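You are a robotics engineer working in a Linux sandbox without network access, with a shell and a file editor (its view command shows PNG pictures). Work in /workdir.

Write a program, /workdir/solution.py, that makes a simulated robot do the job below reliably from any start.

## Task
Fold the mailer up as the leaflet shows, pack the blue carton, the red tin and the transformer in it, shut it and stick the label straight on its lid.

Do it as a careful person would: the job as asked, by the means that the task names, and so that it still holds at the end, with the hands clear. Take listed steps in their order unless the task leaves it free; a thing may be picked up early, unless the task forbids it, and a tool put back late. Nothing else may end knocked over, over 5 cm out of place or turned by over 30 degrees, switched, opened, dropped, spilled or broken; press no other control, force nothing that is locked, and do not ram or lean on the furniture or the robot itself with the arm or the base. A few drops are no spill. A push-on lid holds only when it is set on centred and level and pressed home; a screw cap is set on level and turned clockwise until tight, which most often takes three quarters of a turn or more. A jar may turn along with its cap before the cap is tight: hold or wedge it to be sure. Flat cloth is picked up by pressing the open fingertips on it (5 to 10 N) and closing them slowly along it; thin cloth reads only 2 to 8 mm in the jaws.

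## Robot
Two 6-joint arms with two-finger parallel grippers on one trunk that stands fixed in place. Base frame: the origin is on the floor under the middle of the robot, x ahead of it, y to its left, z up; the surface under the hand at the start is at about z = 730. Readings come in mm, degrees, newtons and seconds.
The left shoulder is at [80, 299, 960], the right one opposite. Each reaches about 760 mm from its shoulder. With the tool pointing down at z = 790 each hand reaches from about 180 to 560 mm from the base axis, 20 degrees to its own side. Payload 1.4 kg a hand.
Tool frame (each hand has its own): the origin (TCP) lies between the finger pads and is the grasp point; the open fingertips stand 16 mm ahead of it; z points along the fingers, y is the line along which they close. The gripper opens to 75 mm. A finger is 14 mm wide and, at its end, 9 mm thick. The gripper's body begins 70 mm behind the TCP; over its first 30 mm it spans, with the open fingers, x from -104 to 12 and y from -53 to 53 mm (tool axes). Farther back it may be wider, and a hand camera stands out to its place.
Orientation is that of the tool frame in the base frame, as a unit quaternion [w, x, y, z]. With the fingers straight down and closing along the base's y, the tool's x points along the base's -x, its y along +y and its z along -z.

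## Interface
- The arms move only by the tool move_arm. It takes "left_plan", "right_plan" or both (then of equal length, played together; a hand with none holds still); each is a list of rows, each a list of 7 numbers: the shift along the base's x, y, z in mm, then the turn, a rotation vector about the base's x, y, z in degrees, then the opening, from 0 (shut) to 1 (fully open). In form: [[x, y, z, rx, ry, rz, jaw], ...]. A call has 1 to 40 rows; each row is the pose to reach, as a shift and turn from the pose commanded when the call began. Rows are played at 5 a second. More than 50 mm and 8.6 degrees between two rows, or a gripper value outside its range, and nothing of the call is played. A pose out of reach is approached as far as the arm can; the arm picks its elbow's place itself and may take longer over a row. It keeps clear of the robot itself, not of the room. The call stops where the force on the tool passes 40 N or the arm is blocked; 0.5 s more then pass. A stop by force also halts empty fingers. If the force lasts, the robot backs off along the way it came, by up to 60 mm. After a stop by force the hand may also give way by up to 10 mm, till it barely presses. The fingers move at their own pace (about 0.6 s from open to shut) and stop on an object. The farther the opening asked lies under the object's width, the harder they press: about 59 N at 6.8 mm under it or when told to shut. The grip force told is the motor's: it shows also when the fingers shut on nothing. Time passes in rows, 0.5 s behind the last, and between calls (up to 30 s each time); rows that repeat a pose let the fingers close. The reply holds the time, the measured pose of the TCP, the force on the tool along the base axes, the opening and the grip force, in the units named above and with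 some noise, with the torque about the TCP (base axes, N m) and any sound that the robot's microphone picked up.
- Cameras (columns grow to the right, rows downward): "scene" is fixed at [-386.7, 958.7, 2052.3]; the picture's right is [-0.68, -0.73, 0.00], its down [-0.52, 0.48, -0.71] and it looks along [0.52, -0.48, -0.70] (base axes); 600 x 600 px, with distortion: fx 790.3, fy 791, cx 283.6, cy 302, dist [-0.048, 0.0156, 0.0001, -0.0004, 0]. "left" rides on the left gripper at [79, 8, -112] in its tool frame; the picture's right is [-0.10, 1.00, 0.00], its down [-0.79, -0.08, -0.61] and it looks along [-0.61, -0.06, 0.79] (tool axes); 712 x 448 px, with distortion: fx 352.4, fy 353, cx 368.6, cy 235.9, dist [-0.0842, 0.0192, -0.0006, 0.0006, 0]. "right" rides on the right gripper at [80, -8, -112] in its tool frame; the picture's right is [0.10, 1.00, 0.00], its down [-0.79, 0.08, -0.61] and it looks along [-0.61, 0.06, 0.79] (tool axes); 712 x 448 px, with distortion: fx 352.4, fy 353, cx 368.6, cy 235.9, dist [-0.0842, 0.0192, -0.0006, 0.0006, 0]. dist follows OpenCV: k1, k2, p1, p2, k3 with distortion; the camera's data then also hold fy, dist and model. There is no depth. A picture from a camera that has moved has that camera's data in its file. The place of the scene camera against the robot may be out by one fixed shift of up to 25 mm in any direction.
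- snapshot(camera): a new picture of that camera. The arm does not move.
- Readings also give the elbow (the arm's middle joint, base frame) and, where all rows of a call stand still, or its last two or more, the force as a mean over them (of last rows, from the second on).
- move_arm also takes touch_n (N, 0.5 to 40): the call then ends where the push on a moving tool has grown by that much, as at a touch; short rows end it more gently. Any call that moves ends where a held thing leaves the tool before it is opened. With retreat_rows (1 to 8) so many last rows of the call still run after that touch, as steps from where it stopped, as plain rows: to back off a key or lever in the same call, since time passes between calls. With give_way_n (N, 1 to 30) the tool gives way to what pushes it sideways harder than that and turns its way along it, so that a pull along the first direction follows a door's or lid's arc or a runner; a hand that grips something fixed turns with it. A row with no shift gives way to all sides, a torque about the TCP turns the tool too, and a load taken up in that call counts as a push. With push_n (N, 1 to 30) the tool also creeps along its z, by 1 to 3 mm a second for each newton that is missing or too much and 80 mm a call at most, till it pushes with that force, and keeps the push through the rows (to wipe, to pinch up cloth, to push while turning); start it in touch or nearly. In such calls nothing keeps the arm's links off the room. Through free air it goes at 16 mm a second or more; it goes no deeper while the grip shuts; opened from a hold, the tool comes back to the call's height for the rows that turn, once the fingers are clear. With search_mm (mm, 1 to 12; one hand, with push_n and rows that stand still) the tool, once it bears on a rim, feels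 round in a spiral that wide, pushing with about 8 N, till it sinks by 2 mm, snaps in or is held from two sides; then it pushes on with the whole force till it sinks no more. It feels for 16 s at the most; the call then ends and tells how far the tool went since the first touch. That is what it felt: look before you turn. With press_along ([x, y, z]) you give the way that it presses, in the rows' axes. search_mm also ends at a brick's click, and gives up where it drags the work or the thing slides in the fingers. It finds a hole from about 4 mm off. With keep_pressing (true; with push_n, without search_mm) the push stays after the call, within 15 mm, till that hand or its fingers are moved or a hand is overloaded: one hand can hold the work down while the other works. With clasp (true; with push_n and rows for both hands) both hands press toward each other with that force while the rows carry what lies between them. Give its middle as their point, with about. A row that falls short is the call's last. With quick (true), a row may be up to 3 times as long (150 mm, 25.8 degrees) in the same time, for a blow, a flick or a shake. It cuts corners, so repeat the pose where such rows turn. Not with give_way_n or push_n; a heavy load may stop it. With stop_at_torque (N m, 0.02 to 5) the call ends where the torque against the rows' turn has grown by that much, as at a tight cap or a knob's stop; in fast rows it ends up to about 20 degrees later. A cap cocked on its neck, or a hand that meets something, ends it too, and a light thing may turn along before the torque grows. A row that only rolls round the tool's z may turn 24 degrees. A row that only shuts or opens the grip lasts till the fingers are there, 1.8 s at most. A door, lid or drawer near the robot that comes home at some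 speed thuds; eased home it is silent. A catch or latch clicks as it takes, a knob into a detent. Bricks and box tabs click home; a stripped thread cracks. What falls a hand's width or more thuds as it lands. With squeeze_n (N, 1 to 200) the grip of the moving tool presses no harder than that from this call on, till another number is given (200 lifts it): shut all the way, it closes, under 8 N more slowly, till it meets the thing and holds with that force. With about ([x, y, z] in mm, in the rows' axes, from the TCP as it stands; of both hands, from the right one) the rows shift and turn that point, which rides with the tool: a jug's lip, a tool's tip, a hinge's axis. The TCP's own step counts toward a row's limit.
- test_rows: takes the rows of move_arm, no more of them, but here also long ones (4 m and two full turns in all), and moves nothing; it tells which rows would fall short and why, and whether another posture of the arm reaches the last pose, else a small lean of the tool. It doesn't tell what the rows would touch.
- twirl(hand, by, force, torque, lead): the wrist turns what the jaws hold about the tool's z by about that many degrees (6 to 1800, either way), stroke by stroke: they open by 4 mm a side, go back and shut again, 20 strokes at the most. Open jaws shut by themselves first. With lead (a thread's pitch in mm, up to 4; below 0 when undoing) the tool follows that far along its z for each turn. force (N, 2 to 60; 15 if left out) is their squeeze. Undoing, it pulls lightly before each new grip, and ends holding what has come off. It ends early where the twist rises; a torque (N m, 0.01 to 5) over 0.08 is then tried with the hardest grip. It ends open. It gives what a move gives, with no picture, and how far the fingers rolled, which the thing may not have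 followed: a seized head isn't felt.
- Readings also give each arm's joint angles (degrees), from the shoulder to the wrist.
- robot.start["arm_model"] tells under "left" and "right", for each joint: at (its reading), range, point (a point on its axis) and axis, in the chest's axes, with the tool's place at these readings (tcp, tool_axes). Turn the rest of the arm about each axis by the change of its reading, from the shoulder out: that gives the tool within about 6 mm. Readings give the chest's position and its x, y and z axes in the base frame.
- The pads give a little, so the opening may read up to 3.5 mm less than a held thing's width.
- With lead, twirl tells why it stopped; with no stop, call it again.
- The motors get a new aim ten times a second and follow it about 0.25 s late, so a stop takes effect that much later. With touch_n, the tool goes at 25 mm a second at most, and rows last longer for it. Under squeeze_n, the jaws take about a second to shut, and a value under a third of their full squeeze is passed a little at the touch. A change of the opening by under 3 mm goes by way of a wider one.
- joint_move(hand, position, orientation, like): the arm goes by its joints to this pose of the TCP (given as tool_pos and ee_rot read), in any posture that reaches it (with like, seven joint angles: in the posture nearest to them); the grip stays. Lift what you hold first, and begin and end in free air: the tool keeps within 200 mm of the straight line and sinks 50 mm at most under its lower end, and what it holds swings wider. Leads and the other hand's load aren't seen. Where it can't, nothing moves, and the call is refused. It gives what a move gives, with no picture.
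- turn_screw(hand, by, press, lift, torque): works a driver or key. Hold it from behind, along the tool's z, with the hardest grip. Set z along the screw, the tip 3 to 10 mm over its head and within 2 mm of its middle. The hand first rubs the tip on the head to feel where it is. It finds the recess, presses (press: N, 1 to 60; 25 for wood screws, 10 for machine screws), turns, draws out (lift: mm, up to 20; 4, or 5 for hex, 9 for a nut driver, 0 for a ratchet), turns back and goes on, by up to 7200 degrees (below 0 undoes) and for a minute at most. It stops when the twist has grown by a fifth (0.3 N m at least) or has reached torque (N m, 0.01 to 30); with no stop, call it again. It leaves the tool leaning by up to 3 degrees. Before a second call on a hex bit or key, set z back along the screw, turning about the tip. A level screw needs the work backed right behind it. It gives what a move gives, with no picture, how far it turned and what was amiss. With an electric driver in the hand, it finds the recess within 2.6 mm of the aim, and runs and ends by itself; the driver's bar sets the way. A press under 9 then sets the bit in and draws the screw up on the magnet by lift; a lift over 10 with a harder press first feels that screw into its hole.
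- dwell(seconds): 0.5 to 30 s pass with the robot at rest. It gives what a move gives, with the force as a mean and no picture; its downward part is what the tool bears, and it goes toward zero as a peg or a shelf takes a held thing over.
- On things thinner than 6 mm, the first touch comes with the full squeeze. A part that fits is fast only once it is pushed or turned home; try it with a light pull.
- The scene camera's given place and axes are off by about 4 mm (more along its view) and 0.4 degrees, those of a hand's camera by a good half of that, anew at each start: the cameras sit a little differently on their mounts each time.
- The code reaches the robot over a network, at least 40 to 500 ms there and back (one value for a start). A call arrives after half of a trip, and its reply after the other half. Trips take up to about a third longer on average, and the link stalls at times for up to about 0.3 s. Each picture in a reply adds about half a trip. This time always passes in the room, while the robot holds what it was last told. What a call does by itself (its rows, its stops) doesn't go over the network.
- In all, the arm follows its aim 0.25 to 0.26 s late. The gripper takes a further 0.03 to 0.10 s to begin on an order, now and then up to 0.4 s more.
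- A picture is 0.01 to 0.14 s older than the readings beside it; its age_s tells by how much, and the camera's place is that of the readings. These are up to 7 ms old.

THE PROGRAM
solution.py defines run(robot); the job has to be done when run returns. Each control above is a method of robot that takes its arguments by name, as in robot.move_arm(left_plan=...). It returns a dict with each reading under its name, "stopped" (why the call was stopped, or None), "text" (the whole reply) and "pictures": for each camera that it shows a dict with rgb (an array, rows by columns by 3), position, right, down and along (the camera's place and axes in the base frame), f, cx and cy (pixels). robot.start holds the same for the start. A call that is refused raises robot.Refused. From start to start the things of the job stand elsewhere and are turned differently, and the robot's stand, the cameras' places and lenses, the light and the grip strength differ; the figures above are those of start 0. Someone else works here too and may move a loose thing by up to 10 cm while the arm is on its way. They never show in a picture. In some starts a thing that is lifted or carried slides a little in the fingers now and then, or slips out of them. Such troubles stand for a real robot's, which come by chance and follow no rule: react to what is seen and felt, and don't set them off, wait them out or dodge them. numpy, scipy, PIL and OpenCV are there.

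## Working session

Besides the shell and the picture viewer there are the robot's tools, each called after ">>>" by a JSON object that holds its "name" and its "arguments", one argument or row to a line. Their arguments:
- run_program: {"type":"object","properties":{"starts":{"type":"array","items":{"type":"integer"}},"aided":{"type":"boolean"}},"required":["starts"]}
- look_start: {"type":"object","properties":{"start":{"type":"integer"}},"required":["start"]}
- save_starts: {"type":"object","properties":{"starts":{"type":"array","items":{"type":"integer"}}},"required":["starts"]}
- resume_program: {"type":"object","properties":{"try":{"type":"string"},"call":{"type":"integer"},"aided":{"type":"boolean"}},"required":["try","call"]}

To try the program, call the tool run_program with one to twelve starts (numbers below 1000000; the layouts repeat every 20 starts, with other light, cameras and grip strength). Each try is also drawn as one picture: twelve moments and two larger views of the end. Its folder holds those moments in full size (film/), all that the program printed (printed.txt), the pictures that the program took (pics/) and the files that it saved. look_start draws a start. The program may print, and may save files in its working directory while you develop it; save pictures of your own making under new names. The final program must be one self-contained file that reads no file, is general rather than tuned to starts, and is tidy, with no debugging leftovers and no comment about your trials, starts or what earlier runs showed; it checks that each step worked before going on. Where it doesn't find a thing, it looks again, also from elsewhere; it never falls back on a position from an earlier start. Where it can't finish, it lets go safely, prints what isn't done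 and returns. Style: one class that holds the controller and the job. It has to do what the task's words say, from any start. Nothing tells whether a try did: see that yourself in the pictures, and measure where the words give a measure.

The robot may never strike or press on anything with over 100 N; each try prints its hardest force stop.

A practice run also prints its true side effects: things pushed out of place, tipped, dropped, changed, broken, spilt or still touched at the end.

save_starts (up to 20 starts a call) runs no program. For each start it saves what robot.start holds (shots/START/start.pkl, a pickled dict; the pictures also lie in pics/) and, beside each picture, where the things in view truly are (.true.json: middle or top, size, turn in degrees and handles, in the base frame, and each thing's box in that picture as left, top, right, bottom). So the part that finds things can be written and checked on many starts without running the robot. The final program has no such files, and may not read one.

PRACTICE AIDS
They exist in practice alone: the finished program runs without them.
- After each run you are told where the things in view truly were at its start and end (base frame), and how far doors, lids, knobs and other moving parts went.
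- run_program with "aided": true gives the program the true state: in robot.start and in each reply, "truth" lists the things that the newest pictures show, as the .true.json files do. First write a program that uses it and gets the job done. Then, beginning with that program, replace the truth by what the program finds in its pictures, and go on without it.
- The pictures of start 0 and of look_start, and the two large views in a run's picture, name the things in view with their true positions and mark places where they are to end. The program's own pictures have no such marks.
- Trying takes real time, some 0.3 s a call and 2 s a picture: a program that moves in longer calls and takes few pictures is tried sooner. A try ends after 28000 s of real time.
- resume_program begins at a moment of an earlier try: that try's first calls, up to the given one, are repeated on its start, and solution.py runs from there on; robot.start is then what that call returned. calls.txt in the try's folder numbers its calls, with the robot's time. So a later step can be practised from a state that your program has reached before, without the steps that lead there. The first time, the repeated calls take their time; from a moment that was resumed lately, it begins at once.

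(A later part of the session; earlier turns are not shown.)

```bash
cd /workdir; cat dev/devkit.py
```

```text
import pickle, os, sys, time
np.set_printoptions(precision=1, suppress=True, linewidth=170)
SHORT = {'mailer front wall':'F','mailer back wall':'B','mailer lid':'lid','mailer tuck flap':'flap','mailer left lid wing':'wL','mailer right lid wing':'wR',
 'mailer left front ear':'eFL','mailer right front ear':'eFR','mailer left back ear':'eBL','mailer right back ear':'eBR',
 'mailer left outer wall':'oL','mailer left wall top':'tL','mailer left inner wall':'iL','mailer right outer wall':'oR','mailer right wall top':'tR','mailer right inner wall':'iR'}
class Count:
    def __init__(s, r): s.r = r; s.n = 0; s.start = r.start; s.Refused = r.Refused
    def __getattr__(s, k):
        f = getattr(s.r, k)
        def g(**kw):
            s.n += 1
            r = f(**kw)
            if k != 'snapshot':
                extra = [l for l in r['text'].split('\n') if l and not l.startswith(('clock', 'left_', 'right_', 'chest', 'left joints', 'right joints', 'stops so far'))]
                if extra: print('   ! #%d' % s.n, ' | '.join(extra).replace('hand out of reach, approached as far as the arm can','SHORT').replace('; the commanded pose is now the measured one','')[:200])
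            return r
        return g
class Dev(Packer):
    def __init__(self, robot, path=None):
        if path: self.robot = Count(robot); self.state = robot.start; self.views = []; self.goal = dict.fromkeys(HANDS); self.load(path); self.robot.n = self.ncalls
        else: super().__init__(Count(robot))
    KEEP = ('error', 'command', 'jaw', 'box', 'model', 'chest')
    def save(self, name):
        self.state = self.robot.dwell(seconds=0.5); self.ncalls = self.robot.n
        pickle.dump(self.dump(), open(name + '.pkl', 'wb'))
        print('saved', name, 'call', self.ncalls, 'clock', self.state['clock'])
    def dump(self):
        return {**{k: v for k, v in self.__dict__.items() if k not in ('robot', 'state', 'views')}, 'goal': {h: g and tuple(g) for h, g in self.goal.items()}}
    def load(self, path):
        self.__dict__.update(pickle.load(open(path, 'rb'))); self.goal = {h: g and Waypoint(*g) for h, g in self.goal.items()}
        for h in HANDS:
            if np.linalg.norm(self.command[h][0] - self.read_pose(h)[0]) > (60 if self.state[h + '_wrist_force'][2] > 12 else 8): self.command[h] = self.read_pose(h); self.goal[h] = None; print('RESYNC', h)
    def play(self, rows, **o):
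        ok = super().play(rows, **o)
        extra = [l for l in self.state['text'].split('\n') if not l.startswith(('clock', 'left_', 'right_', 'chest', 'left joints', 'right joints'))]
        if 0: print('   !', self.state['clock'], ' | '.join(extra).replace('hand out of reach, approached as far as the arm can','SHORT')[:200])
        if not ok and getattr(self,'strict',True) and 'touch_n' not in o: self.show('ABORT', hands=HANDS); raise RuntimeError('stop')
        return ok
    def truth(self, snap=None):
        r = self.robot.snapshot(camera=snap) if snap else self.state
        return {t['name']: t for t in r.get('truth', [])}
    def show(self, tag='', snap=None, hands=()):
        T = self.truth(snap); s = '%s #%d' % (tag, self.robot.n)
        if 'mailer' in T:
            m = (*np.array(T['mailer']['centre']).astype(int).tolist(), T['mailer']['yaw'] + 90, T['mailer']['tilt'])
            if m != getattr(self, 'lastm', None): s += ' M(%d,%d,%d) y%g t%g' % m
            self.lastm = m
        s += ' ' + ' '.join('%s=%.3g' % (v, T[k]['now']) for k, v in SHORT.items() if k in T and abs(T[k]['now'] - self.__dict__.setdefault('lasta', {}).get(k, 0)) >= 0.7)
        self.lasta.update({k: T[k]['now'] for k in SHORT if k in T and abs(T[k]['now'] - self.lasta.get(k, 0)) >= 0.7})
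        for h in hands:
            a = self.aim(h); loc = lambda p: (p - self.placed([0, 0, 0])) @ self.turn(z=self.box[2])
            s += ' %s err%s F%s' % (h[0], err(self,h), np.array(self.state[h + '_wrist_force']))
        print(s)
        self.ncalls = self.robot.n
        if not snap: pickle.dump(self.dump(), open('s%d.pkl' % self.ncalls, 'wb'))

def finish():
    sys.stdout.flush()
    if isinstance(sys.stdout, Tee): sys.stdout = sys.__stdout__
class Tee:
    def __init__(s): s.f = open('log.txt', 'w')
    def write(s, t): s.f.write(t); s.f.flush()
    def flush(s): pass
def run(robot):
    import traceback
    old = sys.stdout; sys.stdout = Tee()
    t0 = time.time()
    try: main(robot)
    except Exception: print('\n'.join(l for l in traceback.format_exc().split('\n') if '~~' not in l and '^^' not in l)[-700:])
    print('real %.0f s' % (time.time() - t0)); sys.stdout = old

c=lambda a:np.cos(np.radians(a)); s=lambda a:np.sin(np.radians(a))
def W(d,p,R,jaw=0.,local=(0,0,16),f=(0,0,0)):
    R=d.turn(z=d.box[2])@R
    return d.placed(p)-R@np.array(local,float),R,jaw,d.turn(z=d.box[2])@np.array(f,float)
Z=np.array([0,0,1.])
def ori(lean,toward,yaw): return Packer.turn(-lean*s(toward),lean*c(toward),0)@Packer.turn(z=yaw)@DOWN
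def LOC(d,h,L=(0,0,16)):
    p,R=d.pose(h); return (p+R@np.array(L,float)-d.placed([0,0,0]))@d.turn(z=d.box[2])
def mv(d,h,path,**k): return d.move(**{h:path},**k)
def hold(d,h,xy,R,depth=3):
    mv(d,h,[W(d,[*xy,70],R)]); d.settle(h,W(d,[*xy,12],R)); mv(d,h,[W(d,[*xy,-depth],R)],step=3,hold=1)
def board(d,h,xy,R,J,L):
    d.settle(h,W(d,[*xy,6],R,J,L)); mv(d,h,[W(d,[*xy,-2.5],R,J,L)],step=2,hold=1)
    return LOC(d,h,L)[2]

from scipy.spatial.transform import Slerp
def mixR(keys,a):
    xs=sorted(keys); return Slerp(xs,Rotation.from_matrix([keys[x] for x in xs]))(np.clip(a,xs[0],xs[-1])).as_matrix()

sys.path.insert(0,'/workdir/dev')
from plan import frames,on,PAN
def ear_lift(d,h,x,top=45):
    fwd=10 if x>0 else -14
    g=SIDE[h]; R=d.turn(x=-2*g)@d.turn(y=-fwd)@DOWN; L=(7*np.sign(fwd),-7.5*g,16)
    P=lambda y,z: W(d,[x,g*y,z],R,0,L)
    mv(d,h,[P(150,70)]); z0=board(d,h,(x,g*150),R,0,L)
    mv(d,h,[P(150,z0-.5),P(137,z0-.5)],step=3,hold=1); d.show('z0=%.1f push %s'%(z0,LOC(d,h,L)))
    mv(d,h,[P(90+56*c(a)-9,z0+56*s(a)-min(4,a/8)) for a in np.arange(3,top+1,3)]); d.show('ear up')
    mv(d,h,[P(158,56*s(top)-4),P(160,70)]); d.show('released')
    return z0
def pinch(d,ear,A,rho,jaw,u=36,v=36,n=0):
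    g=1 if ear[2]=='L' else -1; sx=-1 if ear[1]=='F' else 1
    R,t=frames(A)[ear]; G=R@np.array([sx*(59+u),g*(90+v),1.3+n])+t
    z=-R@np.array([sx*s(rho),g*c(rho),0]); y=-R[:,2]*g
    return W(d,G,np.array([np.cross(y,z),y,z]).T,jaw,(0,0,8))
def hold(d,h,xy,R,force=26,z=2.6,over=80):
    L=min(((x,y,16) for x in(-6,7) for y in(-7.5,7.5)),key=lambda p:(R@p)[2])
    P=lambda z:W(d,[*xy,z],R,0,L)
    mv(d,h,[P(over),P(z+20)]); mv(d,h,[P(z+5)],step=8,hold=1); f0=d.state[h+'_wrist_force'][2]
    depth=3
    for _ in range(4):
        mv(d,h,[P(z-depth)],step=3,hold=1); f=d.state[h+'_wrist_force'][2]
        if f>force-4: break
        depth+=min(4,(force-f)/4.5)
    print('hold depth %.1f f %.1f f0 %.1f'%(depth,f,f0))
def lag(d,h):
    return d.aim(h)[0]-d.pose(h)[0]
def track(d,h,fn,angles,chunk=3,cap=18,tag='',gain=1.,**k):
    off=np.zeros(3)
    for i in range(0,len(angles),chunk):
        part=angles[i:i+chunk]
        mv(d,h,[(p+off,R,J) for p,R,J,_ in map(fn,part)],**k); d.show('%s %d'%(tag,part[-1]),hands=[h])
        off=gain*lag(d,h); off*=min(1,cap/np.linalg.norm(off))
def nudge(d,h,v):
    p,R=d.aim(h); mv(d,h,[(p+d.turn(z=d.box[2])@np.array(v,float),R,d.jaw[h])])
def ear_pinch(d,h,e,rho,angles):
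    w=e[1]; g=SIDE[h]; sx=-1 if w=='F' else 1
    ear_lift(d,h,80*sx,54)
    A={e:50}; J=36/75; r0=rho(0)
    R=d.turn(z=-d.box[2])@pinch(d,e,A,r0,J)[1]; L=(0,18*g,16)
    x=sx*(95-8*s(r0))
    P=lambda y,z: W(d,[x,g*y,z],R,J,L)
    mv(d,h,[P(156,50)]); d.settle(h,P(154,11),tries=1)
    mv(d,h,[P(139,11),P(132,14),pinch(d,e,A,r0,J,n=15),pinch(d,e,A,r0,.2,n=5)],step=6); d.show('lifted')
    mv(d,h,[pinch(d,e,A,r0,0)],hold=4,squeeze_n=18); d.show('pinched w%.1f g%.0f'%(d.state[h+'_width'],d.state[h+'_grasp_force']),hands=[h])
    track(d,h,lambda a:pinch(d,e,{w:a,e:50},rho(a),0),angles,tag=w)
    d.state=d.robot.dwell(seconds=2); d.show('dwelt w%.1f g%.0f'%(d.state[h+'_width'],d.state[h+'_grasp_force']),hands=HANDS)
    a=angles[-1]*.5
    mv(d,h,[pinch(d,e,{w:a+8,e:50},rho(a),0),pinch(d,e,{w:a,e:45},rho(a),.3),pinch(d,e,{w:a,e:45},rho(a),.4,u=36+40*s(rho(a)),v=76)],step=10); d.show('away',hands=HANDS)
def hold(d,h,xy,R,force=28,z=2.6,over=80,side=(0,0)):
    L=min(((x,y,16) for x in(-6,7) for y in(-7.5,7.5)),key=lambda p:(R@p)[2])
    P=lambda z:W(d,[*xy,z],R,0,L)
    mv(d,h,[P(over),P(z+20),P(z+12),P(z+6)],hold=1)
    mv(d,h,[P(z-4)],step=3,hold=1); press(d,h,force,side)
def press(d,h,force=28,side=(0,0)):
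    for _ in range(5):
        miss=np.array([-side[0],-side[1],force])-d.state[h+'_wrist_force']
        if abs(miss[2])<3.5 and np.abs(miss[:2]).max()<2.5: break
        p,R=d.aim(h); mv(d,h,[(p-np.clip(miss/[.8,.8,4],-8,8)*[1,1,1].__mul__(1),R,0)],step=3,hold=1)
        print('  press lag',lag(d,h),d.state[h+'_wrist_force'])
def logk(d,h):
    q=d.joints(h); qc=d.solve(h,*d.command[h],q)[0]; p,r,pts,ax=d.chain(h,q)
    f=np.array(d.state[h+'_wrist_force']); m=np.array(d.state[h+'_moment'])
    tau=np.cross(ax,(p-pts)/1000)@f+ax@m
    open('k.txt','a').write(' '.join('%.5f'%v for v in np.r_[h=='left',qc-q,tau])+'\n')
_play=Dev.play
def play2(self,rows,**o):
    ok=_play(self,rows,**o)
    if ok:
        for h in rows[0]: logk(self,h)
    return ok
Dev.play=play2

def hold(d,h,xy,R,force=26,z=2.6,over=80,side=(0,0)):
    L=min(((x,y,16) for x in(-6,7) for y in(-7.5,7.5)),key=lambda p:(R@p)[2])
    P=lambda z,f=(0,0,0):W(d,[*xy,z],R,0,L,f)
    mv(d,h,[P(over),P(z+20),P(z+12),P(z+5),P(z+2),P(z-1),P(z-2,(0,0,-6)),P(z-2-force*.15,(*side,-force))],hold=1)
    print('  hold',LOC(d,h,L),d.state[h+'_wrist_force'])
def err(d,h):
    g=d.goal[h]; p,R=d.pose(h)
    return (g.pos+16*g.rot[:,2]-p-16*R[:,2])@d.turn(z=d.box[2]) if g else np.zeros(3)
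LONG={v:k for k,v in SHORT.items()}
def ang(d,k): return d.lasta.get(LONG[k],0)
from plan import earpt,rollpose,ROLL
def sync(d,cam='left'):
    T=d.truth(cam); m=T['mailer']; d.box=np.array([*m['centre'][:2],m['yaw']+90.]); d.goal=dict.fromkeys(HANDS)
    d.lasta.update({k:T[k]['now'] for k in SHORT if k in T})
def AA(d): return {v:d.lasta.get(k,0) for k,v in SHORT.items()}
def fold_ear(d,h,e,top=160):
    A={'F':ang(d,'F'),'B':ang(d,'B')}; g=SIDE[h]; back=e[1]=='B'
    K={('right',0):{0:ori(52,270,90),160:ori(52,270,90)},('right',1):{10:ori(56,266,85),70:ori(52,252,85)},
       ('left',0):{0:ori(28,90,75),160:ori(28,90,75)},('left',1):{40:ori(28,90,75),130:ori(32,130,70)}}[h,back]
    def P(psi,k=1,r=42,up=0):
        Rf=frames({**A,e:psi})[e][0]
        return W(d,earpt(e,A,psi,r=r)+[0,0,up],mixR(K,psi),0,(0,0,12),k*np.interp(psi,[0,30,160],[0,1.2,3.3])*Rf[:,2])
    mv(d,h,[P(-12,0,90,70),P(-12,0,80),P(-12,0,44)]); d.show('at',hands=[h])
    for part in ((0,15,30,45,60,75,90),range(100,top+1,12)):
        mv(d,h,[P(a) for a in part],hold=1); d.show('%s %d'%(e,part[-1]),hands=[h])
    mv(d,h,[P(140,.5),P(120,.2),P(100,0),P(80,0),P(60,0),P(40,0,50,10)]); d.show('rel',hands=[h])
def roll(d,h):
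    g=SIDE[h]
    def P(o,phi,k=1,gap=0,jaw=None):
        fwd=np.interp(o+phi,[0,120],[16,22 if g>0 else 18]); p,R,J,L,A=rollpose(g,o,phi,fwd=fwd,gap=gap)
        tot=o+phi; n=frames(A)['iL' if g>0 else 'iR'][0][:,2]
        f=np.array([0,-g*np.interp(tot,[0,40,90,140],[5,4,2,0]),0])+n*np.interp(tot,[60,120,150,175],[0,2,2,0])
        return W(d,p-[0,0,np.interp(tot,[0,30,70,110],[2,5,6,0])],R,J if jaw is None else jaw,L,f*k)
    R=d.turn(y=-16)@d.turn(x=-2*g)@DOWN; L=(7,-7.5*g,16)
    S=lambda y,z,f=0:W(d,[0,g*y,z],R,0,L,(0,-g*f,0))
    mv(d,h,[S(200,110),S(222,60)]); z0=board(d,h,(0,222*g),R,0,L)
    mv(d,h,[S(222,z0-1),S(215,z0-1,5),S(215,z0-1,5)]+[S(93+122.6*c(a),z0+122.6*s(a)-a/8,5) for a in (2,5,10,16)],step=10); d.show('first',hands=[h])
    mv(d,h,[S(214,15,3),S(220,4),S(223,2),S(223,z0-2.5)],hold=1); d.show('down')
    mv(d,h,[S(221,z0-1),S(215,z0-1,5)]+[S(93+122.6*c(a),z0+122.6*s(a)-1.5,5) for a in (2,5,10)],step=10)
    for part in (ROLL[2:5],ROLL[5:7],ROLL[7:9],ROLL[9:11],ROLL[11:13],ROLL[13:15]):
        mv(d,h,[P(*q) for q in part],step=12); d.show('%s'%(part[-1],),hands=[h])
        if part[-1][1] in (90,): d.look('scene'); d.look('left' if g<0 else 'right')
    mv(d,h,[P(90,180),P(90,180,jaw=0)],hold=4); d.show('squeezed w%.1f'%d.state[h+'_width'],hands=[h])
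    p,R,J,f=P(90,180,jaw=.45); mv(d,h,[(p,R,J),(p,R,J),(p-90*R[:,2],R,J)]); d.show('off')
def hold(d,h,xy,R,force=22,z=2.6,over=80):
    L=min(((x,y,16) for x in(-6,7) for y in(-7.5,7.5)),key=lambda p:(R@p)[2])
    P=lambda z,f=0:W(d,[*xy,z],R,0,L,(0,0,-f))
    mv(d,h,[P(over),P(z+20),P(z+12),P(z+5),P(z+2),P(z-1),P(z-2,force*.7)],hold=1); depth=2
    for _ in range(4):
        f=d.state[h+'_wrist_force'][2]; print('  hold',LOC(d,h,L),d.state[h+'_wrist_force'])
        if f>force-4: break
        depth+=(force-f)/5; mv(d,h,[P(z-depth,force*.7)],step=2,hold=1)
from plan import earpose
def fold_ear(d,h,e,top=160):
    A={'F':ang(d,'F'),'B':ang(d,'B')}; g=SIDE[h]
    def P(psi,k=1,r=46,up=0,jaw=None):
        Rf=frames({**A,e:psi})[e][0]; p,R,J,L=earpose(e,A,psi,r)
        return W(d,p+[0,0,up],R,J if jaw is None else jaw,L,k*np.interp(psi,[0,20,160],[0,1.5,2.5])*Rf[:,2])
    mv(d,h,[P(-8,0,90,70),P(-8,0,80),P(-10,0)]); d.show('at',hands=[h])
    for part in ((0,10,20),(32,45),(60,75,90),range(100,top+1,12)):
        mv(d,h,[P(a) for a in part],hold=1); d.show('%s %d'%(e,part[-1]),hands=[h])
        if ang(d,e)<part[-1]-35: d.look('left'); d.look('right'); d.look('scene'); raise RuntimeError('jam')
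    mv(d,h,[P(140,.5),P(120,.2),P(100,0),P(80,0,jaw=0),P(60,0,jaw=0),P(40,0,50,10,jaw=0)]); d.show('rel',hands=[h])
from plan import rot
def fold_ear(d,h,e,top=150):
    A={'F':ang(d,'F'),'B':ang(d,'B')}; g=SIDE[h]
    def P(psi,k=1,r=46,up=0,jaw=None):
        Rf=frames({**A,e:psi})[e][0]; p,R,J,L=earpose(e,A,psi,r)
        return W(d,p+[0,0,up],R,J if jaw is None else jaw,L,k*np.interp(psi,[0,20,160],[0,1.5,2.5])*Rf[:,2])
    p,R,J,f=P(-8,0); sx=1 if e[1]=='B' else -1; mv(d,h,via(d,h,R,J)+[(p+[sx*25,70*g,100],R,J),(p+[sx*28,40*g,45],R,J),(p+[sx*12,8*g,8],R,J),(p,R,J)]); d.show('at',hands=[h])
    for part in ((0,10,20,32,45),(60,75,90),(102,114,126,138,top)):
        mv(d,h,[P(a) for a in part],hold=1); d.show('%s %d'%(e,part[-1]),hands=[h])
        if ang(d,e)<part[-1]-35: d.look('left'); d.look('right'); d.look('scene'); raise RuntimeError('jam')
    u=-10*(g>0); mv(d,h,[P(140,.5,up=u*.2,jaw=0),P(125,.3,up=u*.7,jaw=0),P(110,.1,up=u,jaw=0),P(95,0,up=u,jaw=0),P(78,0,up=u,jaw=0),P(78,0,up=u,jaw=0)]); p,R=d.aim(h); mv(d,h,[(p+[-8,25*g,10],R,0),(p+[-10,45*g,60],R,0)]); d.show('rel',hands=[h])
def roll(d,h):
    g=SIDE[h]; k='L' if g>0 else 'R'
    def P(a,s=1,gap=0,jaw=None):
        p,R,J,L,A=rollpose(g,a,gap=gap); n=frames(A)['i'+k][0][:,2]
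        f=np.array([0,-g*np.interp(a,[0,10,25,55,90],[5,4,3.5,2,0]),0])+n*np.interp(a,[25,60,100,120,240,265],[0,1,2,3,3,0])
        return W(d,p-[0,0,np.interp(a,[0,25,55],[2.5,3,0])],R,J if jaw is None else jaw,L,f*s)
< truncated lines 247-296 >
...],90)-35: raise RuntimeError('lost')
        if part[-1][1]==135: unhold(d,other)
    mv(d,h,[P(90,180,jaw=.15,gap=0),P(90,180,jaw=0,gap=0)],hold=4); d.show('squeezed w%.1f'%d.state[h+'_width'],hands=[h])
    p,R,J,f=P(90,180,jaw=.3,gap=0); mv(d,h,[(p,R,J),(p,R,J),(p-90*R[:,2],R,J)]); d.show('off')
def via(d,h,R,J=0):
    """R: world orientation"""
    p=d.placed([0,SIDE[h]*245,185]); R0=d.aim(h)[1]
    if np.linalg.norm(d.turn_between(R0,R))<50: return []
    return [(p,R0,J),(p,R,J)]
def hold_floor(d,h):
    g=SIDE[h]; R=rot(-2,21*g,-86*g); v=via(d,h,d.turn(z=d.box[2])@R)
    if v: mv(d,h,v)
    hold(d,h,(-41,47*g),R,over=130); d.show('held',hands=[h])
def front_wall(d,top=144):
    h='right'; y=25
    def G(b,f,jaw=0,depth=14,out=0):
        over=max(0,f-122); A={'root':'B','B':b,'F':f}; jaw=max(jaw,(3+over*.45)/75 if over else 0)
        p=on('F',A,(-117.5+depth-out*.7,y-out*.7,0)); n=frames(A)['F'][0][:,2]
        return W(d,p+[over*.2,0,0],d.turn(y=b+f-over-90)@ori(52,270,90),jaw,(0,max(1.3,37.5*jaw),16),np.array([4,0,-6])*min(1,over/8))
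    mv(d,h,[G(52,3,1),G(52,3,.6),G(52,3,.25)]); mv(d,h,[G(52,3,0)],hold=3); d.show('pinched w%.1f'%d.state[h+'_width'],hands=[h])
    p,R=d.pose('left'); mv(d,'left',[(p,R,0),(p-30*R[:,2],R,0),(p-100*R[:,2]+[0,40,40],R,0)]); d.show('off',hands=[h])
    for part in (((45,12),(35,28),(25,45),(15,63),(6,80),(0,90)),((0,100),(0,112),(0,122)),((0,127),(0,132),(0,138),(0,top))):
        mv(d,h,[G(b,f) for b,f in part]); d.show('%s'%(part[-1],),hands=[h])
        if part[-1][1]==122: follow(d,h)
    d.state=d.robot.dwell(seconds=8); d.show('held',hands=[h])
    mv(d,h,[G(0,f) for f in (138,130,123)]+[G(0,f,.08) for f in (112,100,90)]+[G(0,84,.2),G(0,82,.2),G(0,82,.2,out=50),G(0,85,.2,out=110)]); d.show('released',hands=[h])
    mv(d,h,[d.park_pose(h)]); d.show('F',snap='scene')
def back_wall(d,top=145):
    h='left'
    def E(B,a,jaw,out=0,ss=42):
        over=max(0,a-122); jaw=max(jaw,(3+over*.45)/75 if over else 0); n=frames({'B':B})['B'][0][:,2]
        p=on('eBL',{'B':B},(59+ss,108+out,1.3-1.3*(over>0)))
        return W(d,p-[over*.2,0,0],d.turn(y=90-a+over)@ori(32,90,90),jaw,(0,-37.5*jaw*(over>0),16),np.array([-4,0,-6])*min(1,over/8))
    q=E(40,80,1,60); mv(d,h,via(d,h,q[1],1)+[(q[0]+[0,0,60],*q[1:]),E(45,72,.8,40),E(45,72,.8,0)],hold=1); d.show('straddle',hands=[h])
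    mv(d,h,[E(45,72,.5),E(45,72,.3),E(50,72,.2),E(56,72,.14),E(62,72,.1),E(68,72,.06),E(72,72,0)],hold=3); d.show('pinched w%.1f'%d.state[h+'_width'],hands=[h])
    for part in ((80,90,100,111,122),(127,132,138,top)):
        mv(d,h,[E(a,a,0) for a in part]); d.show('%s'%(part[-1],),hands=[h])
        if part[-1]==122: follow(d,h)
    d.state=d.robot.dwell(seconds=8); d.show('held',hands=[h])
    mv(d,h,[E(a,a,0) for a in (138,130,123,118,110,100,90,80)]+[E(78,78,.2),E(78,78,.4),E(78,78,.4,70)]); d.show('released',hands=[h])
def upright(R):
    a=np.cross(R[:,2],[0,0,-1]); return Packer.about(Packer.unit(a),np.arccos(-R[2,2]))@R
def via(d,h,R,J=0):
    p=d.placed([0,SIDE[h]*245,165]); R0=d.aim(h)[1]
    if np.linalg.norm(d.turn_between(upright(R0),upright(R)))<50: return []
    return [(p,upright(R0),J),(p,upright(R),J)]
def follow(d,h):
    e=err(d,h); d.box=d.box-[e[0],e[1],0]; d.goal[h]=None; print('  box',d.box)
def zfix(d,h,n=2):
    g=d.goal[h]; off=0
    for _ in range(n):
        e=(g.pos+16*g.rot[:,2]-d.tip(h))[2]
        if abs(e)<.7: break
        off+=1.1*e; mv(d,h,[(g.pos+[0,0,off],g.rot,g.jaw,g.push)],hold=1); d.show('zfix %.1f'%off,hands=[h])
def front_wall(d,top=149):
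    h='right'; y=25
    def G(b,f,jaw=0,depth=14,out=0):
        over=max(0,f-122); A={'root':'B','B':b,'F':f}; jaw=max(jaw,(3+over*.45)/75 if over else 0)
        p=on('F',A,(-117.5+depth-out*.7,y-out*.7,0)); n=frames(A)['F'][0][:,2]
        return W(d,p+[over*.1,0,0],d.turn(y=b+f-over-90)@ori(52,270,90),jaw,(0,max(1.3,37.5*jaw),16),np.array([4,0,-6])*min(1,over/8))
    mv(d,h,[G(52,3,1),G(52,3,.6),G(52,3,.25)]); mv(d,h,[G(52,3,0)],hold=3); d.show('pinched w%.1f'%d.state[h+'_width'],hands=[h])
    p,R=d.pose('left'); mv(d,'left',[(p,R,0),(p-30*R[:,2],R,0),(p-100*R[:,2]+[0,40,40],R,0)]); d.show('off',hands=[h])
    for part in (((45,12),(35,28),(25,45),(15,63),(6,80),(0,90),(0,100),(0,112),(0,122)),((0,127),(0,132),(0,138),(0,144),(0,top))):
        mv(d,h,[G(b,f) for b,f in part],hold=1); d.show('%s'%(part[-1],),hands=[h])
        if part[-1][1]==122: follow(d,h)
    zfix(d,h)
    d.state=d.robot.dwell(seconds=8); d.show('held',hands=[h])
    mv(d,h,[G(0,f) for f in (144,138,130,123)]+[G(0,f,.08) for f in (112,100,90)]+[G(0,86,.2),G(0,85,.2),G(0,85,.2,out=50),G(0,85,.2,out=110)]); d.show('released',hands=[h])
    mv(d,h,[d.park_pose(h)]); d.show('F',snap='scene')
def back_wall(d,top=151):
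    h='left'
    def E(B,a,jaw,out=0,ss=42):
        over=max(0,a-122); jaw=max(jaw,(3+over*.45)/75 if over else 0); n=frames({'B':B})['B'][0][:,2]
        p=on('eBL',{'B':B},(59+ss,108+out,1.3-1.3*(over>0)))
        return W(d,p-[over*.1,0,0],d.turn(y=90-a+over)@ori(32,90,90),jaw,(0,-37.5*jaw*(over>0),16),np.array([-4,0,-8])*min(1,over/8))
    q=E(40,80,1,60); mv(d,h,via(d,h,q[1],1)+[(q[0]+[0,0,60],*q[1:]),E(45,72,.8,40),E(45,72,.8,0)],hold=1); d.show('straddle',hands=[h])
    mv(d,h,[E(45,72,.5),E(45,72,.3),E(50,72,.2),E(56,72,.14),E(62,72,.1),E(68,72,.06),E(72,72,0)],hold=3); d.show('pinched w%.1f'%d.state[h+'_width'],hands=[h])
    for part in ((80,90,100,111,122),(127,132,138,144,top)):
        mv(d,h,[E(a,a,0) for a in part],hold=1); d.show('%s'%(part[-1],),hands=[h])
        if part[-1]==122: follow(d,h)
    zfix(d,h)
    d.state=d.robot.dwell(seconds=8); d.show('held',hands=[h])
    mv(d,h,[E(a,a,0) for a in (144,138,130,123,118,110,100,90,85)]+[E(85,85,.2),E(85,85,.4),E(85,85,.4,70)]); d.show('released',hands=[h])
def walls(d):
    h='right'; y=25
    def G(b,f,jaw=0,depth=14,out=0,mid=False):
        over=max(0,f-122); A={'root':'B','B':b,'F':f}; jaw=max(jaw,(3+over*.45)/75 if over else 0)
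        p=on('F',A,(-117.5+depth-out*.7,y-out*.7,0))
        return W(d,p+[over*.1,0,0],d.turn(y=b+f-over-90)@ori(52,270,90),jaw,(0,1.3 if mid else max(1.3,37.5*jaw),16),np.array([4,0,-7])*min(1,over/8))
    mv(d,h,[G(52,3,1),G(52,3,.6),G(52,3,.25)]); mv(d,h,[G(52,3,0)],hold=3); d.show('pinched w%.1f'%d.state[h+'_width'],hands=[h])
    p,R=d.pose('left'); mv(d,'left',[(p,R,0),(p-30*R[:,2],R,0),(p-100*R[:,2]+[0,40,40],R,0)]); d.show('off',hands=[h])
    mv(d,h,[G(b,f) for b,f in ((45,12),(35,28),(25,45),(15,63),(6,80),(0,90),(0,100),(0,112),(0,122))],hold=1); d.show('122',hands=[h]); follow(d,h)
    mv(d,h,[G(0,f) for f in (127,132,138,144,149)],hold=1); d.show('top',hands=[h])
    d.state=d.robot.dwell(seconds=8); d.show('held',hands=[h])
    mv(d,h,[G(0,f,.22) for f in (144,138,130,123,116,109,102,96,90,85,80,75)],hold=2); d.show('eased',hands=[h]); sync(d,'right'); print(AA(d)['F'])
    mv(d,h,[G(0,88,j,mid=True) for j in (.22,.15,.08,0)],hold=3); d.show('repinched w%.1f'%d.state[h+'_width'],hands=[h])
    h='left'
    def E(B,a,jaw,out=0,ss=42,edge=False):
        over=max(0,a-122); jaw=max(jaw,(3+over*.45)/75 if over else 0); edge=edge or over>0
        p=on('eBL',{'B':B},(59+ss,108+out,1.3-1.3*edge))
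        return W(d,p-[over*.1,0,0],d.turn(y=90-a+over)@ori(32,90,90),jaw,(0,-37.5*jaw*edge,16),np.array([-4,0,-6])*min(1,over/8))
    q=E(40,80,1,60); mv(d,h,via(d,h,q[1],1)+[(q[0]+[0,0,60],*q[1:]),E(45,72,.8,40),E(45,72,.8,0)],hold=1); d.show('straddle',hands=[h])
    mv(d,h,[E(40,72,.6,edge=True),E(50,72,.45,edge=True),E(60,72,.3,edge=True),E(70,74,.2,edge=True),E(80,80,.12,edge=True),E(82,82,0)],hold=3); d.show('pinched w%.1f'%d.state[h+'_width'],hands=HANDS)
    mv(d,'right',[G(0,88,.1,mid=True),G(0,94,.22),G(0,100,.22),G(0,94,.22),G(0,88,.22),G(0,88,.22,mid=True),G(0,88,.22,out=50,mid=True),G(0,88,.22,out=110,mid=True)]); d.show('F free',hands=HANDS)
    mv(d,'right',[d.park_pose('right')])
    mv(d,h,[E(a,a,0) for a in (90,100,111,122)],hold=1); d.show('122',hands=[h]); follow(d,h)
    mv(d,h,[E(a,a,0) for a in (127,132,138,145)],hold=1); d.show('top',hands=[h])
    d.state=d.robot.dwell(seconds=10); d.show('held',hands=[h])
    mv(d,h,[E(a,a,.25,edge=True) for a in (140,134,128,122,116,110,104,98,92,86,80,74)],hold=2); d.show('eased',hands=[h])
    mv(d,h,[E(82,82,.4),E(82,82,.4,70)]); d.show('released',hands=[h])
from plan import key
def rollP(d,g,o,phi,gap=2,jaw=None,out=0):
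    k='L' if g>0 else 'R'
    p,R,J,L,A=rollpose(g,o,phi,gap=gap); n=frames(A)['i'+k][0][:,2]
    f=n*np.interp(o+phi,[30,60,130,240,265],[0,2,2.5,3,0]); f[1]*=np.interp(o+phi,[100,130],[1,0])
    return W(d,p+[0,g*out,0],R,J if jaw is None else jaw,L,f)
def roll1(d,h):
    g=SIDE[h]; k='L' if g>0 else 'R'; P=lambda *a,**kw:rollP(d,g,*a,**kw)
    p,R,J,f=P(-6,40,out=20); mv(d,h,[(p+[0,0,15],R,J),(p,R,J),P(-6,40,out=10)]); d.show('under',hands=[h])
    for part in (((0,40),(8,40),(18,40)),((32,40),(46,40),(60,40)),((75,40),(84,44),(85,55)),((85,72),(85,90)),((85,102),(85,112))):
        mv(d,h,[P(*q) for q in part],step=12); d.show('%s'%(part[-1],),hands=[h])
        if ang(d,'o'+k)<min(part[-1][0],90)-35: raise RuntimeError('lost')
def upright_walls(d):
    h='right'; R=rot(-2,-25,86); p,R0=d.pose(h)
    PF=lambda a,up=0:W(d,on('F',{'F':a},(-59-46,-55,-4.5))+[0,0,up],R,0,(0,-3.75,14))
    mv(d,h,[(p,R0,0),(p+[8,0,20],R0,0),(p+[8,-20,75],R0,0),PF(55,45),PF(60)]); d.show('before F',hands=[h])
    mv(d,h,[PF(a) for a in (70,80,88,93)],hold=1); d.show('F up',hands=HANDS)
    K={60:(-7,-68,25),92:(24,-69,59)}
    PB=lambda a,out=0,up=0:W(d,on('B',{'B':a},(59+45,-82-out,-4.5))+[0,0,up],key(K,a),0,(0,3.75,14))
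    mv(d,h,[PF(80),PF(70),PF(66,50),W(d,[-40,-170,120],R),PB(50,90,50),PB(45,50),PB(48)]); d.show('before B',hands=HANDS)
    mv(d,h,[PB(a) for a in (60,70,80,86,92)],hold=1); d.show('B up',hands=HANDS)
def roll2(d,h):
    g=SIDE[h]; P=lambda *a,**kw:rollP(d,g,*a,**kw)
    for part in (((85,125),(85,135)),((86,150),(88,162)),((89,172),)):
        mv(d,h,[P(*q) for q in part],step=12); d.show('%s'%(part[-1],),hands=[h])
    mv(d,h,[P(90,180,jaw=.15,gap=0),P(90,180,jaw=0,gap=0)],hold=4); d.show('squeezed w%.1f'%d.state[h+'_width'],hands=[h])
    p,R,J,f=P(90,180,jaw=.3,gap=0); mv(d,h,[(p,R,J),(p,R,J),(p-90*R[:,2],R,J)]); d.show('off')
OFFS=np.array([5.6,-.7,0])
def sync(d,cam='left'):
    T=d.truth(cam); m=T['mailer']; d.box=np.array([*m['centre'][:2],m['yaw']+90.])+OFFS
    d.lasta.update({k:T[k]['now'] for k in SHORT if k in T})
def rollP(d,g,o,phi,gap=2,jaw=None,out=0):
    k='L' if g>0 else 'R'
    p,R,J,L,A=rollpose(g,o,phi,x0=-6,gap=gap,pitch=19,lean=26); n=frames(A)['i'+k][0][:,2]
    f=n*np.interp(o+phi,[30,60,130,240,265],[0,2,2.5,3,0]); f[1]*=np.interp(o+phi,[100,130],[1,0])
    return W(d,p+[0,g*out,0],R,J if jaw is None else jaw,L,f)
def roll1(d,h):
    g=SIDE[h]; k='L' if g>0 else 'R'; P=lambda *a,**kw:rollP(d,g,*a,**kw)
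    p,R,J,f=P(-6,40,out=20); mv(d,h,[(p+[0,0,15],R,J),(p,R,J),P(-6,40,out=10)]); d.show('under',hands=[h])
    for part in (((0,40),(8,40),(18,40),(32,40),(46,40),(60,40)),((75,40),(84,44),(85,55)),((85,72),(85,90))):
        mv(d,h,[P(*q) for q in part],step=12); d.show('%s'%(part[-1],),hands=[h])
        if ang(d,'o'+k)<min(part[-1][0],90)-35: raise RuntimeError('lost')
def roll2(d,h):
    g=SIDE[h]; P=lambda *a,**kw:rollP(d,g,*a,**kw)
    for part in (((85,102),(85,112)),((85,125),(85,135)),((86,150),(88,162)),((89,172),)):
        mv(d,h,[P(*q) for q in part],step=12); d.show('%s'%(part[-1],),hands=[h])
    mv(d,h,[P(90,180,jaw=.15,gap=0),P(90,180,jaw=0,gap=0)],hold=4); d.show('squeezed w%.1f'%d.state[h+'_width'],hands=[h])
    p,R,J,f=P(90,180,jaw=.3,gap=0); mv(d,h,[(p,R,J),(p,R,J),(p-90*R[:,2],R,J)]); d.show('off')
def earE(d,B,a,jaw,out=0,ss=42,edge=False):
    over=max(0,a-122); jaw=max(jaw,(3+over*.45)/75 if over else 0); edge=edge or over>0
    p=on('eBL',{'B':B},(59+ss,108+out,1.3-1.3*edge))
    return W(d,p-[over*.1,0,0],d.turn(y=90-a+over)@ori(32,90,90),jaw,(0,-37.5*jaw*edge,16),np.array([-4,0,-6])*min(1,over/8))
def upright_walls(d):
    h='left'; R=rot(-2,25,-86); p,R0=d.pose(h); E=lambda *a,**k:earE(d,*a,**k)
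    PF=lambda a,up=0:W(d,on('F',{'F':a},(-59-46,55,-4.5))+[0,0,up],R,0,(0,3.75,14))
    mv(d,h,[(p,R0,0),(p+[8,0,20],R0,0),(p+[8,20,75],R0,0),PF(55,45),PF(60)]); d.show('before F',hands=[h])
    mv(d,h,[PF(a) for a in (70,80,87,92)],hold=1); d.show('F up',hands=HANDS)
    mv(d,h,[PF(80),PF(70),PF(66,60),W(d,[-50,170,150],R)])
    q=E(70,80,.8,60); mv(d,h,via(d,h,q[1],.8)+[(q[0]+[0,0,60],*q[1:]),E(72,80,.7,40),E(72,80,.7,0)],hold=1); d.show('straddle',hands=[h])
    mv(d,h,[E(66,80,.45,edge=True),E(76,82,.25,edge=True),E(86,86,.12,edge=True),E(88,88,0),E(91,91,0)],hold=3); d.show('pinched w%.1f'%d.state[h+'_width'],hands=HANDS)
def walls(d):
    h='right'; y=25; E=lambda *a,**k:earE(d,*a,**k)
    def G(b,f,jaw=0,depth=14,out=0,mid=False):
        over=max(0,f-122); A={'root':'B','B':b,'F':f}; jaw=max(jaw,(3+over*.45)/75 if over else 0)
        p=on('F',A,(-117.5+depth-out*.7,y-out*.7,0))
        return W(d,p+[over*.1,0,0],d.turn(y=b+f-over-90)@ori(52,270,90),jaw,(0,1.3 if mid else max(1.3,37.5*jaw),16),np.array([4,0,-7])*min(1,over/8))
    mv(d,h,[G(52,3,1),G(52,3,.6),G(52,3,.25)]); mv(d,h,[G(52,3,0)],hold=3); d.show('pinched w%.1f'%d.state[h+'_width'],hands=[h])
    p,R=d.pose('left'); mv(d,'left',[(p,R,0),(p-30*R[:,2],R,0),(p-100*R[:,2]+[0,40,40],R,0)]); d.show('off',hands=[h])
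    mv(d,h,[G(b,f) for b,f in ((45,12),(35,28),(25,45),(15,63),(6,80),(0,90),(0,100),(0,112),(0,122))],hold=1); d.show('122',hands=[h]); follow(d,h)
    mv(d,h,[G(0,f) for f in (127,132,138,144,149)],hold=1); d.show('top',hands=[h])
    d.state=d.robot.dwell(seconds=8); d.show('held',hands=[h])
    mv(d,h,[G(0,f) for f in (144,138,130,123)]+[G(0,f,.06,mid=True) for f in (112,100)]+[G(0,88,0)],hold=2); d.show('repinched w%.1f'%d.state[h+'_width'],hands=[h])
    h='left'
    q=E(40,80,1,60); mv(d,h,via(d,h,q[1],1)+[(q[0]+[0,0,60],*q[1:]),E(45,72,.8,40),E(45,72,.8,0)],hold=1); d.show('straddle',hands=[h])
    mv(d,h,[E(40,72,.6,edge=True),E(50,72,.45,edge=True),E(60,72,.3,edge=True),E(70,74,.2,edge=True),E(80,80,.12,edge=True),E(82,82,0)],hold=3); d.show('pinched w%.1f'%d.state[h+'_width'],hands=HANDS)
    mv(d,'right',[G(0,88,.1,mid=True),G(0,88,.22,mid=True),G(0,88,.22,out=50,mid=True),G(0,88,.22,out=110,mid=True)]); d.show('F free',hands=HANDS)
    mv(d,'right',[d.park_pose('right')])
    mv(d,h,[E(a,a,0) for a in (90,100,111,122)],hold=1); d.show('122',hands=[h]); follow(d,h)
    mv(d,h,[E(a,a,0) for a in (127,132,138,143)],hold=1); d.show('top',hands=[h])
    d.state=d.robot.dwell(seconds=8); d.show('held',hands=[h])
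    mv(d,h,[E(a,a,0) for a in (138,130,123)]+[E(a,a,.06) for a in (112,100)]+[E(88,88,0)],hold=2);  d.show('repinched w%.1f'%d.state[h+'_width'],hands=[h])
    mv(d,h,[E(86,86,.15),E(82,82,.3),E(80,80,.4),E(80,80,.4,70)]); d.show('released',hands=[h])
```

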